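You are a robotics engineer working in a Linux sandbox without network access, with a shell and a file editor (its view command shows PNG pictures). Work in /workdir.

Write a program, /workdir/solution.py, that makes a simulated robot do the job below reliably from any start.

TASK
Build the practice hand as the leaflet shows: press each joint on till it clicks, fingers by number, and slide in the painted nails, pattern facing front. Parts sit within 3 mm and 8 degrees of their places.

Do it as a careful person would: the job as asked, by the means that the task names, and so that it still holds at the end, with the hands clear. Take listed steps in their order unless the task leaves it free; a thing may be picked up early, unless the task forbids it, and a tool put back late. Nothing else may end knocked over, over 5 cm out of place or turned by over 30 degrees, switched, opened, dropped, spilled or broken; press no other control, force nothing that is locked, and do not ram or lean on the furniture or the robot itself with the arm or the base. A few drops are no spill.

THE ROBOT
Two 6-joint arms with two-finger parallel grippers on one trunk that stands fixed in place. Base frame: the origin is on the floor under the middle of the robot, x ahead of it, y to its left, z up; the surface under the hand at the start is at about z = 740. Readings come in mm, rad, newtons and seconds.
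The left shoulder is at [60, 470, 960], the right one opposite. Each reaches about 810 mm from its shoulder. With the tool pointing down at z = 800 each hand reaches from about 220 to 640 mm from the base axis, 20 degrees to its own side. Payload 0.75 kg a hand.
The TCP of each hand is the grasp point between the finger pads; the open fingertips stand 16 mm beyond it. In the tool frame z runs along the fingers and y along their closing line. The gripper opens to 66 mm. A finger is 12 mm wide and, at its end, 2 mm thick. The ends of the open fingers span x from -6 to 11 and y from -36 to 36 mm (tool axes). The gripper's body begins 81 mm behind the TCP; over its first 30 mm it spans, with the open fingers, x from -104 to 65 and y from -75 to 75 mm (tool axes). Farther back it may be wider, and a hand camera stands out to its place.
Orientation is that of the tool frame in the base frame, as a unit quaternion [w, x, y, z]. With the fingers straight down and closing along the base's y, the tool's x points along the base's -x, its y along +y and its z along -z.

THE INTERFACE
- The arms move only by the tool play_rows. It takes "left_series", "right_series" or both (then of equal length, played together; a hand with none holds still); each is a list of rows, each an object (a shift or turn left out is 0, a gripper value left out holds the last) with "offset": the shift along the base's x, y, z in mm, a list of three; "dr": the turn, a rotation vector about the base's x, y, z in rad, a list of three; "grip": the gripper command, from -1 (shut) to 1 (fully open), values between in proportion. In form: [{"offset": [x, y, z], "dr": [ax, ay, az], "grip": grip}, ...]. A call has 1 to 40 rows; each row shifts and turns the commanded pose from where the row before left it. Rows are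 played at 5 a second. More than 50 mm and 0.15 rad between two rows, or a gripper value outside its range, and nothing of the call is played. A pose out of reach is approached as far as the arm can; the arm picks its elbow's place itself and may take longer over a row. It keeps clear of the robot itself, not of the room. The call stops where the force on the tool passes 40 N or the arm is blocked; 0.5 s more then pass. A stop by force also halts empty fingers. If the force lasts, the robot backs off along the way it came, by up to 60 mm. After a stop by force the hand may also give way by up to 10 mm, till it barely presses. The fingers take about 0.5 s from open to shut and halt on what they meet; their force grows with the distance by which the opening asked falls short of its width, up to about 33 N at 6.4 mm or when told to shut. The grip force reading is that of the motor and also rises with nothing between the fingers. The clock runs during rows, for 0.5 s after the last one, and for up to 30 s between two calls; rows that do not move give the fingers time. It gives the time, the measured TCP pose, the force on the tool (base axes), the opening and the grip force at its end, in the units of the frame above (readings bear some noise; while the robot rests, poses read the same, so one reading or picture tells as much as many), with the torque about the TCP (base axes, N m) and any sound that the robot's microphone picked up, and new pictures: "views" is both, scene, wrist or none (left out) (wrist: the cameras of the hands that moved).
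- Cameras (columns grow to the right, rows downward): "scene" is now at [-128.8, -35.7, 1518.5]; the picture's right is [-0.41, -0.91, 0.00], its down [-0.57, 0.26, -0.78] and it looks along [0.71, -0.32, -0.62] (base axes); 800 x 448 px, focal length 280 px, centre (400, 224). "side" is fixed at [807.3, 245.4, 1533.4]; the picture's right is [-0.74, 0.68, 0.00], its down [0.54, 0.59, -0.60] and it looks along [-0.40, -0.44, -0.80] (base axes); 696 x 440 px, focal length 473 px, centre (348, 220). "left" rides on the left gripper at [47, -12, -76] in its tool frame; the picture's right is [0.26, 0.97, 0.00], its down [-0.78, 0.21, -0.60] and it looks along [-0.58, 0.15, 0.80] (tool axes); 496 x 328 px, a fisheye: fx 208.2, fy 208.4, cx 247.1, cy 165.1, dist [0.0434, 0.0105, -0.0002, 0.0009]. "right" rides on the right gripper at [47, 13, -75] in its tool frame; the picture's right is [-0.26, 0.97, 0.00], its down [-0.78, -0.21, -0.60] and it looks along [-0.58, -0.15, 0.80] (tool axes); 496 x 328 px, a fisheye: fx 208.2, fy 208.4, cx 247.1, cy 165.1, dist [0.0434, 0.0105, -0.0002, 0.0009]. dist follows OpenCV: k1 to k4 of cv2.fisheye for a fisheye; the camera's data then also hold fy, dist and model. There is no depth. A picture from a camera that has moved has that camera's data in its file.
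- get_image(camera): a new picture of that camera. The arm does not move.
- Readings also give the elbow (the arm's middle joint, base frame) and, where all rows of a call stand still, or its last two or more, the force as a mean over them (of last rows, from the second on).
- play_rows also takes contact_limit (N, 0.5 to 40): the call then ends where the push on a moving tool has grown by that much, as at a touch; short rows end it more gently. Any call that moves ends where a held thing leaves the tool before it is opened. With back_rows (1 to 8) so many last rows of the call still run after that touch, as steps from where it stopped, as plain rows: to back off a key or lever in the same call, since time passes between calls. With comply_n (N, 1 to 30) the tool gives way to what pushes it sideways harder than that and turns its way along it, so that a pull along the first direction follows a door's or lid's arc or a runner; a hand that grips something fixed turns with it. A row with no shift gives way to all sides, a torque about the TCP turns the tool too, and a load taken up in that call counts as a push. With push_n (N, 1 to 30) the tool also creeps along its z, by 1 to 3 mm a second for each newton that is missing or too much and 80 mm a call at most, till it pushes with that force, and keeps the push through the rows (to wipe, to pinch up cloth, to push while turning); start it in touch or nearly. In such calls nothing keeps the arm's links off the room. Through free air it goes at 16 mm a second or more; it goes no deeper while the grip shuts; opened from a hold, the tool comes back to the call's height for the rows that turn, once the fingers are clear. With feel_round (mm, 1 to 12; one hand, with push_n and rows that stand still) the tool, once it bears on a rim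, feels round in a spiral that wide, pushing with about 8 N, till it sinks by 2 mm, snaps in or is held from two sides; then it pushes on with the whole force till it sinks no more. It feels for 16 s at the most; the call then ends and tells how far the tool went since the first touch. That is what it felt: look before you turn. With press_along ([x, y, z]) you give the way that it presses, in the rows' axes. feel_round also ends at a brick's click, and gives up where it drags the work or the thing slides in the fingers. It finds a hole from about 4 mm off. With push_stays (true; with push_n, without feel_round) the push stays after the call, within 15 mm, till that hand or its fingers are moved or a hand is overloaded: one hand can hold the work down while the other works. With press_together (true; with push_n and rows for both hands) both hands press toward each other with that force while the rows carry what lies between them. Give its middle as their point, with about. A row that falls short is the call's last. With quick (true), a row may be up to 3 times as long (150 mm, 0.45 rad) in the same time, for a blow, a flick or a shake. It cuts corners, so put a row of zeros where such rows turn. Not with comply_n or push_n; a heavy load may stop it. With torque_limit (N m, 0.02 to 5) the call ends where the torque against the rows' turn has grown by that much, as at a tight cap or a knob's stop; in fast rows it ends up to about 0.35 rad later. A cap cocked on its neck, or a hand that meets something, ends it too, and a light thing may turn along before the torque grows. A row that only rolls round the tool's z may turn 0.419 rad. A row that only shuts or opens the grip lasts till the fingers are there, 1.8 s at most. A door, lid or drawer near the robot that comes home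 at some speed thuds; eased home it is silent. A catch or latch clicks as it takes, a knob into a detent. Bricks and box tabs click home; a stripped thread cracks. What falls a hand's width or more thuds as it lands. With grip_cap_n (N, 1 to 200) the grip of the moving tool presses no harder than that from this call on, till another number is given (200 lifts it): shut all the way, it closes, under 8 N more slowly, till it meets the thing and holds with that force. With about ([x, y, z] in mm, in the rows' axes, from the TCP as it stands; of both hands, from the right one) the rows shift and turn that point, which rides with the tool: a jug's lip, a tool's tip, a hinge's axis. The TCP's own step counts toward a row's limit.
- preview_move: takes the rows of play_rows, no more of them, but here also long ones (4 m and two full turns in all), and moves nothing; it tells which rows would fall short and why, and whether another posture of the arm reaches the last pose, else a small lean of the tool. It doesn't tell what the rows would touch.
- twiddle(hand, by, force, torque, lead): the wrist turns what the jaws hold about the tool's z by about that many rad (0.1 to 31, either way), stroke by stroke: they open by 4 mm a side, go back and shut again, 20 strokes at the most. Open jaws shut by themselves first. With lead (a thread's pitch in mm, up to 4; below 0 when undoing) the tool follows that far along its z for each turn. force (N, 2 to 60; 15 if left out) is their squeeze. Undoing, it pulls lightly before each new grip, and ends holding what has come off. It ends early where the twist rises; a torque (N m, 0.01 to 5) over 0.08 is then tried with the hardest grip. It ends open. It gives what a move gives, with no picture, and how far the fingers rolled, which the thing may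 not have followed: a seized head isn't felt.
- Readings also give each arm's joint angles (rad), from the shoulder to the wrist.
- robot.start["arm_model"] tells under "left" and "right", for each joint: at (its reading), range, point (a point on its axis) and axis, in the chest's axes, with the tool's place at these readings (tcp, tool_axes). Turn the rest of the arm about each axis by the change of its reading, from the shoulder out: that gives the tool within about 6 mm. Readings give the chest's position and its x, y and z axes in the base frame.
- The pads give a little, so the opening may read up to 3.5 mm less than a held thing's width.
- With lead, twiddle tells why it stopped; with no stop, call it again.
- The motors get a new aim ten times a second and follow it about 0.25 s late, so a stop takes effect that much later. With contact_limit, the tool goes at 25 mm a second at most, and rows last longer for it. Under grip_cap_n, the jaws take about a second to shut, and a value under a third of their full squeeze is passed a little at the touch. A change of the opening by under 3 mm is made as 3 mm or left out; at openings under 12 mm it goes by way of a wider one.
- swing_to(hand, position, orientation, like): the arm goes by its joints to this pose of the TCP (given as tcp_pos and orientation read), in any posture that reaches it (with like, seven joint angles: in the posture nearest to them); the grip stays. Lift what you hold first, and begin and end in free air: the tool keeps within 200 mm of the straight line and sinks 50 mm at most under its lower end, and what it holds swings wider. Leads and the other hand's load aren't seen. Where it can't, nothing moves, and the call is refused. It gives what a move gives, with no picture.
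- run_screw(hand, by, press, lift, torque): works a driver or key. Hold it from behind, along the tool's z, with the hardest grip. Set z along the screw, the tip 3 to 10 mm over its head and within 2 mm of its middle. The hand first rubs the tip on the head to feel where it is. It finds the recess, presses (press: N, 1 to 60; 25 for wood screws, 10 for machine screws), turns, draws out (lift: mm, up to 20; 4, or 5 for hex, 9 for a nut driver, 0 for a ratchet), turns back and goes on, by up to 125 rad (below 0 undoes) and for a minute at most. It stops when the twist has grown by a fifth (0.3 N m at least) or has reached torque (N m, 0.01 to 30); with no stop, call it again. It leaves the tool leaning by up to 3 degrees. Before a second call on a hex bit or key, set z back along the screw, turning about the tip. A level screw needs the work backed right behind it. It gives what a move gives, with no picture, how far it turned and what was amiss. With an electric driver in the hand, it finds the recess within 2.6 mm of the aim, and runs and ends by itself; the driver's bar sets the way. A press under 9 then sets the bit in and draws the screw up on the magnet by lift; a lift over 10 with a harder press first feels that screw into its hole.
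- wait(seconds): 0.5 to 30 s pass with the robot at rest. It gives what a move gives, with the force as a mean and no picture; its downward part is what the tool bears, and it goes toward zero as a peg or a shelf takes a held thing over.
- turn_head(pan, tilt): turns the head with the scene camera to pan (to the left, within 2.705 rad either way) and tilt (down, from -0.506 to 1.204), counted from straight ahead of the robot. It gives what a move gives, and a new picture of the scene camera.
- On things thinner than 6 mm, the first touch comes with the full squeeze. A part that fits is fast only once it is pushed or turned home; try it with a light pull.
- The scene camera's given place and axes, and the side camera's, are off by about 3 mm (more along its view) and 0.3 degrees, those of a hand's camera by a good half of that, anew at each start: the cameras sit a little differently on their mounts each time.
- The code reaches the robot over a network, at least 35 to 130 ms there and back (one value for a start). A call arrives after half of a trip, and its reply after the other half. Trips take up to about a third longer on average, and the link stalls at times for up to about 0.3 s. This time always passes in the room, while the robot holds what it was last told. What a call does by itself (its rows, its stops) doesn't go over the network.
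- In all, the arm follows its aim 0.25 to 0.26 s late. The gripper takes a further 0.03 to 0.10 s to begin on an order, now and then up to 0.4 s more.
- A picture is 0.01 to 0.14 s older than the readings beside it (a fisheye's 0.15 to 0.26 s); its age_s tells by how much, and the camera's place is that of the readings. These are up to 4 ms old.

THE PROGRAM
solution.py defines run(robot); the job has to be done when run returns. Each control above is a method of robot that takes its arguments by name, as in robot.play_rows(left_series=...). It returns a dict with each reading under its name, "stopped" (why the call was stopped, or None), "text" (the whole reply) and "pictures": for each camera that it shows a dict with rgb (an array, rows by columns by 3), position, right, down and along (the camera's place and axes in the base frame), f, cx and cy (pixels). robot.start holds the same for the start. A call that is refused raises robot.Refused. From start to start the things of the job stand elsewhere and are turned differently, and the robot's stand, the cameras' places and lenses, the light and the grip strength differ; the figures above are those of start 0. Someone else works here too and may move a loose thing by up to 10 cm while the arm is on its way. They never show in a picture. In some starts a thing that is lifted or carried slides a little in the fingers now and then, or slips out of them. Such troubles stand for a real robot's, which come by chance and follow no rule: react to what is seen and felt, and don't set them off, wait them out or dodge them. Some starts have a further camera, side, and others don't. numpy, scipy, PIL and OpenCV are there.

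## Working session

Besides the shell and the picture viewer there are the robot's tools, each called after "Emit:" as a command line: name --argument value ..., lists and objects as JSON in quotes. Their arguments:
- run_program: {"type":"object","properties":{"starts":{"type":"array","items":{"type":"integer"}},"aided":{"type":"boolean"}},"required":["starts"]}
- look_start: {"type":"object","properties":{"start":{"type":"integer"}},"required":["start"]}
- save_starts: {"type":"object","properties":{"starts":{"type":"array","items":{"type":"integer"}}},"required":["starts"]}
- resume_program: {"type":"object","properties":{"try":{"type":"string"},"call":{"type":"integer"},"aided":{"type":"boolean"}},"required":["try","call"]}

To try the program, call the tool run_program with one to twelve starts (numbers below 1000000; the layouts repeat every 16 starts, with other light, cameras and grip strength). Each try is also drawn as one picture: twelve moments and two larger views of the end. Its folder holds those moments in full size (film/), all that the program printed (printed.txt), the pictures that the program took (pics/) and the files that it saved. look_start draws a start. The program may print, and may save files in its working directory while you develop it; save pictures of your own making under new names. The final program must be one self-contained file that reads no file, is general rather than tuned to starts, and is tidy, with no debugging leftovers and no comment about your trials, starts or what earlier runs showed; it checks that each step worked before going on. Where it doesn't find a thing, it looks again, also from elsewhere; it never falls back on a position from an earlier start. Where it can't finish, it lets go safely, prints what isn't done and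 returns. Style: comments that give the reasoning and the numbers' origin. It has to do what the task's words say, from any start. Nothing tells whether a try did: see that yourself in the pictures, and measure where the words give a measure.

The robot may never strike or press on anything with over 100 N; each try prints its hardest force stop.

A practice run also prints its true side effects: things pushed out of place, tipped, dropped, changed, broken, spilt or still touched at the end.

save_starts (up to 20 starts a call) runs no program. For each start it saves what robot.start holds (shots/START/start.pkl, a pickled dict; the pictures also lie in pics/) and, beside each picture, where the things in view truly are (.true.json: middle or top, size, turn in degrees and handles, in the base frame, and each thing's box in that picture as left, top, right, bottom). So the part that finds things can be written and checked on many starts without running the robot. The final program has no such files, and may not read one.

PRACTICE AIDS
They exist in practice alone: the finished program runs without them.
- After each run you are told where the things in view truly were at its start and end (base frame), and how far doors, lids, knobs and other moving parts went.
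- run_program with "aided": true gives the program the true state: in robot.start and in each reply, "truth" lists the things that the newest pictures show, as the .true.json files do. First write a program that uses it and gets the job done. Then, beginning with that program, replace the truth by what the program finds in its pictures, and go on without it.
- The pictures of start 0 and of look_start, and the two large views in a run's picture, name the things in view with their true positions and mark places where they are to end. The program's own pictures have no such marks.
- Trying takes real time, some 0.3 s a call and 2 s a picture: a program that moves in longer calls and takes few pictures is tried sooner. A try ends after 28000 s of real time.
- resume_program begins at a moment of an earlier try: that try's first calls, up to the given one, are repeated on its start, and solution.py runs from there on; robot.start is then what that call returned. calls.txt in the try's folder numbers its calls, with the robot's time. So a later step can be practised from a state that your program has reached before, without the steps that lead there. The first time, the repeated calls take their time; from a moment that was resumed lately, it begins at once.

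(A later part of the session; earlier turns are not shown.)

View /workdir/v/a.png

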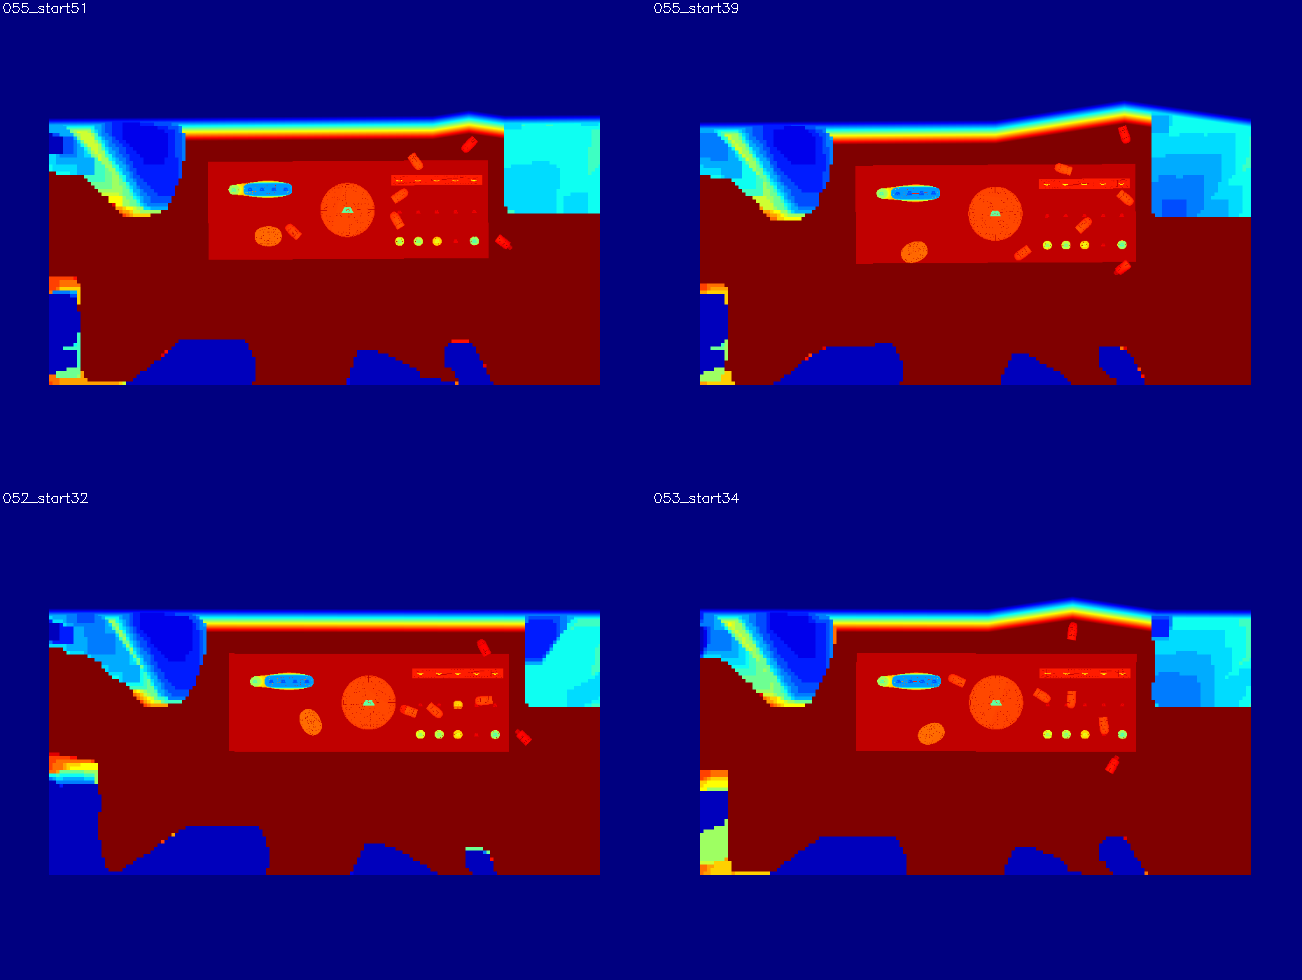

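```bash
cd /workdir; wc -l src/*.py; cat src/j_hands.py
```

```text
   149 src/a_math.py
   228 src/b_shapes.py
   284 src/c_vision.py
   274 src/d_arm.py
   135 src/e_clearance.py
   278 src/f_parts.py
   295 src/g_finding.py
   194 src/h_bench.py
   204 src/i_scout.py
   341 src/j_hands.py
   183 src/k_job.py
  2565 total


# ---------------------------------------------------------------- taking and putting down

LOOKING_HEIGHT = 35.
# Places on the bare table between the robot and the board where a part may be put down, best first.
SPOTS = [(x, y) for y in (-60, -160, 40, -260, 140, -360) for x in (390, 345)]


class Joint:
    """A part's place in the hand: its seat on an earlier part, and how high over it it starts to slide on."""

    def __init__(self, kind, number, onto, seat, entry, final=True):
        self.kind, self.number, self.onto, self.seat, self.entry = kind, number, onto, seat, entry
        self.final = final    # rather than a place to stand a nail in meanwhile
        self.name = kind + (' %d' % number if number else '')
        self.snaps = kind not in ('cuff', 'nail')
        self.part = None    # once it is on
        self.misses = 0     # how often a part hasn't gone on though it looked in line

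    def base(self):
        return self.onto.part if isinstance(self.onto, Joint) else self.onto

    def world(self):
        return (self.base() or self.onto).world() @ self.seat

    def takes(self, part):
        return part.kind == self.kind and part.number in (0, self.number)


class Hands(Scout):
    """What the hands do with one part."""

    def holder(self, part):
        return next((arm for arm in self.arms if part.parent is arm.tool), None)

    def look_for(self, part, arm, earlier=()):
        """Makes sure that nothing near the hand has been moved; fits the part, if one is given, to the picture."""
        view, count = self.look(arm), len(self.parts)
        sight = self.sight(view, arm.tints)
        self.check_loose(sight)
        if part in self.parts and not self.locate_resting(view, part, earlier):
            self.lose(part)
        if len(self.parts) < count:
            raise Trouble('the %s is not where it was' % self.missing[-1].name)
        return sight

    def pick(self, part, plan):
        sights = []
        for _ in range(4):
            cost, arm, grasp = plan.first_grasp()
            if not np.isfinite(cost):
                raise Trouble('no grasp reaches the %s' % part.name)
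            planned = part.world() @ grasp['pose'][0]
            note(part.name, part.middle(), arm.hand, cost, describe(planned), grasp['pose'][0][:3, 3], 'makeshift' * int(grasp['makeshift'][0] > 0))    # DEV
            part.shunned.append(grasp['pose'][0])    # should it fail, the next try is another
            self.travel(arm, planned, LOOKING_HEIGHT)
            if arm.at((0, 0, 0))[Z] > planned[Z, 3] + LOOKING_HEIGHT + 25:
                self.look_for(None, arm)
                arm.glide(shift(z=LOOKING_HEIGHT + 10) @ planned, opening=grasp['opening'][0])
            sights.append(self.look_for(part, arm, sights))
            goal = part.world() @ grasp['pose'][0]
            before, now = (holding_cost(arm, pose[None] @ inv(grasp['pose']), grasp, plan.relief)[0, 0] for pose in (planned, goal))
            if now < before + 2.5 and norm(step_between(planned, goal)[3:]) < 0.5:
                break
            note('replan', before, now, step_between(planned, goal))    # DEV
            part.shunned.pop()
        else:
            raise Trouble('the %s looks different from every side' % part.name)
        short = 3.5 * UP * grasp['pinch']    # the ground is found by touch
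        if now < 1:
            arm.glide(shift(z=14) @ goal, opening=grasp['opening'][0])
            arm.lower((0, 0, 0), goal[:3, 3] + short, 1.5, (0.45, 0.6, 1))
        else:    # little room: the jaws come down in small steps
            arm.glide(shift(z=LOOKING_HEIGHT - 5) @ goal, opening=grasp['opening'][0])
            self.look_for(part, arm, sights)
            goal = part.world() @ grasp['pose'][0]
            arm.lower((0, 0, 0), goal[:3, 3] + short, 1.5)
        if grasp['pinch']:
            arm.touch_down((PAD_MIDDLE, 0, 16))
        arm.grip(0, 5 if grasp['pinch'] else FULL_SQUEEZE)    # squeezed hard by its edges, a nail springs out
        note('gripped', arm.width, step_between(goal, arm.tool.pose), arm.force)    # DEV
        if not grips(arm, part, grasp):
            arm.grip(grasp['opening'][0])
            self.lose(part)
            raise Trouble('the jaws missed the %s' % part.name)
        part.attach(arm.tool)
        part.grasp, part.troubles = grasp, 0
        # The jaws bring the part to their middle and set it square to their pads.
        off = untwist(part.pose @ grasp['pose'][0]) * [1, 0, 1, 0, 1, 0]
        part.pose = part.home = twist(off) @ inv(grasp['pose'][0])
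        arm.glide(shift(z=22) @ arm.tool.pose)
        self.locate_load([self.look(arm)], part, True)
        note('in hand', untwist(part.pose @ part.grasp['pose'][0]))    # DEV
        part.revise_grasp()

    def put_down(self, part, arm, place):
        self.travel(arm, place @ inv(part.pose), 20)
        self.locate_load([self.look(arm)], part)
        goal = place @ inv(part.pose)
        arm.glide(shift(z=12) @ goal)
        arm.lower((0, 0, 0), goal[:3, 3] - UP, 5, (0.6, 1))
        note('put', step_between(place, part.world()), arm.force, 'at', apply(place, (0, 0, part.trunk / 2)), describe(goal), 'lying' * int(abs(place[2, 2]) < .7))    # DEV
        self.release(part, arm, place)

    def let_go(self, part, arm):
        """Lays a part on the bare table as it comes, the jaws pointing down; it has to be found anew."""
        tools = shift(*np.transpose(SPOTS), TABLE) @ leaning(0, 0)
        tools = tools[(self.relief([part]).gaps(tools, -UP[None], [50])[0] > 0) & (spare(arm.joints_for(tools)) > 0)]
        if not len(tools):
            raise Trouble('there is no place for the %s' % part.name)
        reach = max(16, apply(part.pose, part.cloud(4))[:, Z].max())
        self.put_down(part, arm, shift(z=reach + 3) @ tools[0] @ part.pose)
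        self.lose(part)

    def release(self, part, arm, pose, onto=None):
        part.parent, part.pose, part.home, part.shunned = onto, pose, pose if onto else None, []
        arm.grip(arm.width + JAW_ROOM + 3)
        arm.glide(shift(z=25) @ arm.tool.pose)

    def confirm(self, joint, views):
        """Whether a part is still on its joint. A nail that has left it or ridden up has to be put in anew."""
        part = joint.part
        if part.kind != 'nail':    # its click was heard, and its neighbours hide much of it
            fit = fit_guess(views, part, part.pose, PLAY)
            return fit.hits.sum() > 0.35 * fit.tried.sum() - 10
        seen = self.locate(views, part, lambda pose: spread((0.7, 0.7, 4), (3, 3, 2)))
        off = untwist(inv(joint.seat) @ part.pose)
        note('confirm', part.name, seen, off)    # DEV
        if not seen or norm(off[:3]) > 2.6 or norm(off[3:]) > rad(7):
            joint.part = part.home = None
            part.attach(None) if seen else self.lose(part)
        return joint.part is not None


# ---------------------------------------------------------------- fitting a part

PUSHES = (6, 12, 18, 24, 29, 33, 37, 41, 48)    # N; the robot itself stops where its reading passes 40 N
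# The tips look alike, but each has its catch at the height of its own finger: a shorter finger holds
# it up early, and on a longer one it never clicks. On its own, a push of 4 N stops it this high over its seat.
TIP_CATCH = 6.
# 24 N bring a part at least so far down its peg if it is in line; more would cock one that is not.
IN_LINE = {'finger': 3., 'tip': 5.3}
PLAY = spread(0.3, (1, 1, 3.5))    # of a part on its peg
# What is tried after each miss, by the x, y (mm) and turn (degrees) that are hardest to see. A peg
# draws a part in from 2 mm and 5 degrees off.
ROUND_TRIES = ((0, 0, 0), (0, 0, 0), (0, 0, 7), (0, 0, -7), (0, 0, 0), (0, 0, 14), (0, 0, -14))
FLAT_TRIES = ((0, 0, 0), (0, 0, 0), (1.3, 0, 0), (-1.3, 0, 0), (0, 1.2, 0), (0, -1.2, 0))


class Fitting:
    """Puts the part that an arm holds onto its joint, while the other hand watches."""

    def __init__(self, hands, part, arm, joint):
        self.hands, self.part, self.arm, self.joint = hands, part, arm, joint
        # The height over the seat down to which nothing can touch.
        self.free = joint.entry
        if part.kind == 'tip':
            self.free = max(self.free, max(FINGER_LENGTH.values()) - FINGER_LENGTH[joint.number] + TIP_CATCH + 2)

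    def clicked(self):
        return any(arm.clicked for arm in self.hands.arms)

    def foot(self):
        """The part's foot in the axes of the tool."""
        return self.part.pose[:3, 3]

    def place(self):
        """The part's foot in the axes of its seat."""
        return apply(inv(self.joint.world()), self.arm.at(self.foot()))

    def over(self, height):
        """The part's pose so high over its seat; a nail keeps in front of its bed till it has passed the tip's crown."""
        tries = ROUND_TRIES if self.part.round else FLAT_TRIES
        x, y, spin = tries[self.joint.misses % len(tries)]
        y -= 1.5 * (self.part.kind == 'nail' and height > self.joint.entry + 4)
        return self.joint.world() @ shift(x, y, height) @ turn(Z, rad(spin))

    def miss(self, height):
        return step_between(self.part.world(), self.over(height))

    def pads(self):
        """The point of the part's axis that lies between the pads, in the axes of the tool."""
        return apply(self.part.pose, (0, 0, apply(inv(self.part.pose), (PAD_MIDDLE, 0, 8))[Z]))

    def look(self, doubt=False):
        """Fits the held part and all that is built to the pictures of both hands."""
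        hands, part, arm, watcher = self.hands, self.part, self.arm, self.hands.other(self.arm)
        views = [hands.look(watcher, 2), hands.view(arm)]
        free = {arm.tool: spread(1, 0.3), watcher.tool: spread(0.7, 0.25), hands.stand: hands.stand_may_slide(0.5),
                **dict.fromkeys(hands.assembly()[1:], PLAY)}
        before = arm.tool.pose    # DEV
        Fit(views, hands.landmarks(), free, (6, 4, 3))
        if not hands.locate_load(views, part, doubt):
            raise Trouble('the %s is not in the jaws as it was' % part.name)
        fit = Fit(views, hands.landmarks() + [part], {**free, part: part.in_jaws(part.pose)}, (3, 2))
        arm.believe()
        part.revise_grasp()
        hands.seen(arm, views, fit, before)    # DEV

    def hover(self, doubt):
        """Holds the part upright and turned the right way, well clear of the joint."""
        height = self.free + 16
        for attempt in range(4):
            if attempt or not doubt:
                self.arm.glide(self.over(height) @ inv(self.part.pose))
            self.look(doubt and not attempt)
            miss = self.miss(height)
            note('miss', miss)    # DEV
            if norm(miss[:2]) > 15 or norm(miss[3:]) > rad(25):
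                raise Trouble('the %s lies askew in the jaws' % self.part.name)
            if norm(miss[:3]) < 6 and norm(miss[3:]) < rad(2 + attempt / 2):
                break

    def sink(self, height, step):
        """Lets the part down the joint's axis, mending its sideways miss; tells if it got so low.

        It gives up once the aim has gained 9 mm on the tool, which is a push of 4 to 5 N.
        """
        owed = 0
        while self.place()[Z] > height + 1 and owed < 9 and not self.clicked():
            was = self.place()[Z]
            if not owed and was > self.joint.entry:
                self.arm.brace()
            down = np.clip(was - height, 2, step)
            self.arm.nudge(self.over(was - down)[:3, 3] - self.arm.at(self.foot()), self.foot())
            owed = max(0, owed + down - (was - self.place()[Z]))
            note('to', was - down, self.place(), self.arm.force, 'owed', owed)    # DEV
        return owed < 9

    def engage(self):
        """Brings the part down till it has begun to slide on; tells if it did, rather than being another finger's tip."""
        part, arm, entry = self.part, self.arm, self.joint.entry
        self.hands.travel(arm, self.over(self.free + 16) @ inv(part.pose))
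        self.hands.look(arm, 2)
        arm.glide(self.over(self.free + 16) @ inv(part.pose))
        self.hands.watch(arm, self.over(entry + 6)[:3, 3])
        for attempt in range(5):
            self.hover(not attempt)
            arm.lower(self.foot(), self.over(self.free + 5.5)[:3, 3], 1.2)
            arm.brace()
            if self.sink(entry + 5.5, 3):
                self.look()
                miss = self.miss(entry + 5.5)
                note('check', miss)    # DEV
                if norm(miss[:2]) > 3.5 or norm(miss[3:]) > rad(4.5):
                    continue
                # The chamfers draw it in from 2 mm off; the rest is mended on the way.
                if self.sink(entry + 1.5, 2) and self.sink(entry - 2.5, 2):
                    return True
            if self.clicked():
                return True
            self.look()
            aside, height = norm(self.place()[:2]), self.place()[Z]
            note('held up', self.place(), self.miss(height))    # DEV
            # A tip meets its catch soon after the peg's top; if it looks in line there, only a push can tell.
            if height < entry - (0.4 if part.kind == 'tip' and aside < 1 else 1.5):
                return True
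            arm.ease(self.pads())
            # A tip that is out of line gets a millimetre past the peg's top; one that stays higher is at its catch.
            if part.kind == 'tip' and (height > entry + 1.5 or attempt and height > entry - 0.3 and aside < 1.5):
                length = FINGER_LENGTH[self.joint.number] + height - TIP_CATCH
                part.made_for = min(FINGER_LENGTH, key=lambda n: abs(FINGER_LENGTH[n] - length))
                if part.made_for != self.joint.number:
                    break
            self.joint.misses += 1
        arm.glide(shift(z=15) @ arm.tool.pose)
        if part.kind != 'tip':
            raise Trouble('the %s does not line up' % part.name)
        return False

    def push(self, forces):
        """Pushes harder and harder till the part clicks or, if it has no catch, is down; then once more to seat it."""
        arm, snaps = self.arm, self.joint.snaps
        # The push has to point into the stand's foot, or the stand tips over its rim.
        middle = self.hands.stand.world()[:3, 3]
        outward = (arm.at(self.pads()) - middle) * [1, 1, 0]
        way = unit(middle + outward * min(1, 28 / (norm(outward) + 1e-9)) - arm.at(self.pads())) if snaps else -UP
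        start = arm.at(self.foot())
        try:
            for force in forces:
                strayed = (arm.at(self.foot()) - start) * [1, 1, 0]
                jammed = force > 24 and self.place()[Z] > IN_LINE.get(self.part.kind, np.inf)
                if self.clicked() or jammed or not snaps and self.place()[Z] < 2 or norm(strayed) > 8:
                    break
                arm.bear(self.pads(), force * way - snaps * strayed)    # 1 N a mm against tipping and sliding
                note('bear', force, self.place(), arm.force, self.miss(0)[3:] * 57.3)    # DEV
            for _ in range(3):
                was = self.place()[Z]
                if was > 1 or not snaps:
                    arm.bear(self.pads(), (14 if snaps else 3) * way)
                    note('seat', self.place(), arm.force)    # DEV
                if was - self.place()[Z] < 1 or self.place()[Z] < -4:
                    break
            arm.ease(self.pads())
        except Stopped:
            pass    # at its force limit the robot backs off by itself

    def press(self):
        """Slides the part the rest of the way and presses it home; tells if it is on."""
        snaps, nail = self.joint.snaps, self.part.kind == 'nail'
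        for attempt in range(2 if snaps else 4):
            if attempt:    # once more, set straight
                self.look()
                note('again', self.miss(0))    # DEV
                self.arm.glide(self.over(max(self.place()[Z], 1) + 1) @ inv(self.part.pose))
                self.arm.brace()
            self.sink(0, 4 if nail else 7)
            # One swift push gets a little further before the robot stops it.
            self.push(((12, 24, 52) if attempt else PUSHES) if snaps else (3, 5, 7) if nail else (3, 6, 9))
            if self.place()[Z] < -4 and not snaps:
                raise Trouble('the %s has gone past its seat' % self.part.name)
            if self.clicked() if snaps else self.place()[Z] < 2.5:
                return True
        self.joint.misses += 1
        return False

    def carry_out(self):
        """Tells if the part is on, rather than being another finger's tip."""
        part, joint = self.part, self.joint
        for arm in self.hands.arms:
            arm.clicked = False
        part.grasp['pressing'] += 2    # should this fail time and again, another grasp comes out cheaper
        if not self.engage():
            part.refused.append(joint.number)
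            joint.misses = 0
            note('REFUSED', part.made_for)    # DEV
            return False
        if not self.press():
            raise Trouble('the %s did not go home' % part.name)
        note('on', joint.name, untwist(inv(joint.world()) @ part.world()), 'click' * self.clicked(), 'meanwhile' * (not joint.final))    # DEV
        if joint.final:
            joint.part = part
            self.hands.release(part, self.arm, joint.seat, joint.base())
        else:
            self.hands.release(part, self.arm, joint.world())
        view = self.hands.look(self.hands.other(self.arm), 3)
        if joint.final and part.kind == 'nail':    # it has no catch, and the jaws may have lifted it
            if not self.hands.confirm(joint, [view, self.hands.look(self.arm)]):
                raise Trouble('the %s has not stayed in' % part.name)
        return True
```

```bash
cd /workdir; cat src/k_job.py
```

```text
# ---------------------------------------------------------------- the job

class Job(Hands):
    def __init__(self, robot):
        super().__init__(robot)
        # The leaflet's steps in their order. Seats and entries are measured on the parts.
        cuff = Joint('cuff', 0, self.stand, shift(z=18), 42)
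        palm = Joint('palm', 0, self.stand, shift(z=40), 20)
        fingers = {n: Joint('finger', n, palm, shift(*PALM_SEAT[n]), PEG_HEIGHT) for n in COLOUR}
        # The tips go on from the lowest to the highest, so that none is in the jaws' way.
        rising = sorted(COLOUR, key=lambda n: PALM_SEAT[n][Z] + FINGER_LENGTH[n])
        tips = {n: Joint('tip', n, fingers[n], shift(z=FINGER_LENGTH[n]), PEG_HEIGHT) for n in rising}
        # Only the right hand reaches the rack, and the farther pockets are at the end of its reach.
        # So a nail may change hands in a nearer one, and the nearest is filled last.
        nails = [Joint('nail', n, tips[n], POCKET, 10) for n in (1, 2, 4, 3, 5)]
        self.joints = [cuff, palm, *fingers.values(), *tips.values(), *nails]
        self.undone = []
        # Where a nail can stand meanwhile, and at what cost. A pocket has 4 degrees of play, which gain a hand 14 mm of reach.
        self.stations = {Joint('nail', n, tips[n], POCKET @ turn(Z, rad(askew)), 10, False): abs(askew) / 3
                         for n in COLOUR for askew in (0, -4, 4)}
        self.stations.update({Joint('nail', 0, self.board, shift(*slot) @ turn(Z, half), 10, False): 0
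                              for slot in RACK_SLOTS for half in (0, np.pi)})

    def plan(self, part, joint, due=True):
        relief = self.relief([part])
        spots = shift(*np.transpose(SPOTS), TABLE)
        spots = spots[relief.gaps(spots, UP[None], [40])[0] > 0][:6]
        ways = part.rests()[1:] if part.kind == 'nail' else part.rests()[:3 if part.round else 1]
        rests = np.reshape([spot @ turn(Z, yaw) @ way for spot in spots for yaw in rad(AROUND) for way in ways], (-1, 4, 4))
        rests = rests[relief.gaps(rests, part.cloud(8), [15])[0] > -2]
        choices = [(rest, 0) for rest in rests]
        if part.kind == 'nail':    # it is only laid down if it has been lying
            fallen = part.grasp['pinch'][0] if self.holder(part) else part.lying()
            taken = [joint.world()] + [other.world() for other in self.parts if other.kind == 'nail' and other is not part]
            choices = choices * int(fallen) + [(station.world(), toll) for station, toll in self.stations.items() if (
                station.base() and all(norm((station.world() - pose)[:3, 3]) > 12 for pose in taken))]
        return Plan(self.arms, part, joint.world(), choices, relief, due)

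    def joint_for(self, part):
        """Where a part belongs; for a tip that hasn't been felt yet, the last finger."""
        joints = [joint for joint in self.joints if joint.takes(part) and not joint.part]
        return next((joint for joint in joints if joint.number == part.made_for), joints[-1])

    def likeliest(self, joint):
        """The loose part for a joint; the tips' holders are in the order of the fingers."""
        def doubts(part):
            off = norm((apply(self.board.pose, HOLDERS[5:]) - part.middle())[:, :2], axis=1)
            number = part.made_for or (off.argmin() + 1) * (off.min() < 4)
            return (part.refused.count(joint.number), number not in (0, joint.number), number != joint.number,
                    off[joint.number - 1])

        return min(filter(joint.takes, self.loose()), key=doubts, default=None)

    def carry(self, part, joint, due=True):
        """Takes a part to its joint, by way of the table if it needs another grasp; unless it is due, only so far."""
        for _ in range(5):
            plan = self.plan(part, joint, due)
            if not self.holder(part):
                self.pick(part, plan)
            arm = self.holder(part)
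            place = plan.destination(arm, part.grasp)
            if place is None:
                self.let_go(part, arm)
                raise Trouble('the %s was in the jaws the wrong way' % part.name)
            if place is plan.seat:
                if Fitting(self, part, arm, joint).carry_out():
                    return
                return self.carry(part, self.joint_for(part), False)
            if part.kind == 'nail' and place[Z, Z] > 0.7:
                Fitting(self, part, arm, min(self.stations, key=lambda station: norm(station.world() - place))).carry_out()
            else:
                self.put_down(part, arm, place)
            if not due:
                return

    def free(self, part):
        """Moves aside the neighbour that keeps the jaws from a part, if there is one."""
        cost = tightness(self.arms, part, self.relief([part]))
        for other in sorted(self.loose(), key=lambda other: norm(other.middle() - part.middle())):
            if cost > 4 and other is not part and other.kind != 'nail' and norm(other.middle() - part.middle()) < 130:
                eased = tightness(self.arms, part, self.relief([part, other]))
                if eased + tightness(self.arms, other, self.relief([other])) < cost - 2:
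                    note('blocker', other.name, cost, eased)    # DEV
                    return self.carry(other, self.joint_for(other), False)

    def fetch_early(self):
        """Puts in front the parts that the hand would have grown over by the time they are due."""
        for part in self.loose():
            if part.round and norm((part.middle() - self.stand.world()[:3, 3])[:2]) < 170 and not part.fetched:
                earlier = self.joints[:self.joints.index(self.joint_for(part))]
                built = [apply(joint.world(), Part(joint.kind, joint.number).cloud(1.2)) for joint in earlier]
                gone = [other for other in self.loose() if any(joint.takes(other) for joint in earlier)]
                later = tightness(self.arms, part, self.relief([part] + gone, built))
                if later > 2.5 and tightness(self.arms, part, self.relief([part] + gone)) < later - 1:
                    note('early', part.name, later)    # DEV
                    self.free(part)
                    self.carry(part, self.joint_for(part), False)
                    part.fetched = True

    def advance(self, joint):
        """One try at putting on the next part."""
        held = [part for part in self.parts if self.holder(part)]
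        for part in held:
            due = joint.takes(part) and part.made_for in (0, joint.number)
            self.carry(part, joint if due else self.joint_for(part), due)
        if held:
            return
        if any(part.last_seen is not None for part in self.missing) or not any(map(joint.takes, self.loose())):
            self.search()
        if joint.kind in ('cuff', 'finger'):
            self.fetch_early()
        part = self.likeliest(joint)
        if not part:
            raise Trouble('the %s was not found' % joint.name)
        self.free(part)
        self.carry(part, joint)

    def recover(self):
        """After trouble, whatever has left the jaws is missing; a grasp that keeps giving trouble is given up."""
        for arm in self.arms:
            part = self.held(arm)
            arm.grip(0) if part else arm.play(STILL)
            if part:
                part.troubles += 1
                if not grips(arm, part, part.grasp):
                    self.lose(part)
                elif part.troubles > 4:
                    self.let_go(part, arm)

    def attempt(self, step, *arguments):
        """Takes a step; tells if it went without trouble."""
        try:
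            step(*arguments)
            return True
        except (Trouble, self.robot.Refused) as trouble:
            print('Trouble:', trouble)
            note('TROUBLE', str(trouble))    # DEV
            return False

    def build(self):
        """Puts on what isn't on yet. A nail that can't be put in doesn't hold up the others."""
        for joint in self.joints:
            for _ in range(12):
                if joint.part:
                    break
                self.checkpoint(joint)    # DEV
                if not self.attempt(self.advance, joint):
                    self.attempt(self.recover)
            if not joint.part and joint.kind != 'nail':
                raise Trouble('the %s could not be put on' % joint.name)

    def inspect(self):
        """Looks the hand over from the front with both cameras; returns the joints that aren't as they should be."""
        sights = self.face()
        for sight in sights:
            sight.bodies = sight.fixtures + self.parts
        return [joint for joint in self.joints if not joint.part or not self.confirm(joint, sights)]

    def work(self):
        self.survey()
        for _ in range(3):
            self.build()
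            self.undone = self.inspect()
            if all(joint.part for joint in self.joints):
                break

    def finish(self):
        """Lets go of whatever is still held, and takes the hands out of the way."""
        for arm in self.arms:
            if self.held(arm):
                self.attempt(self.let_go, self.held(arm), arm)
        for arm in self.arms:
            any(self.attempt(self.park, arm) for _ in range(3))
        undone = [joint.name for joint in self.joints if not joint.part or joint in self.undone]
        print('Not done: ' + ', '.join(undone) if undone else 'The hand is built.')


def run(robot):
    job = Job(robot)
    job.attempt(job.work)
    job.finish()
```

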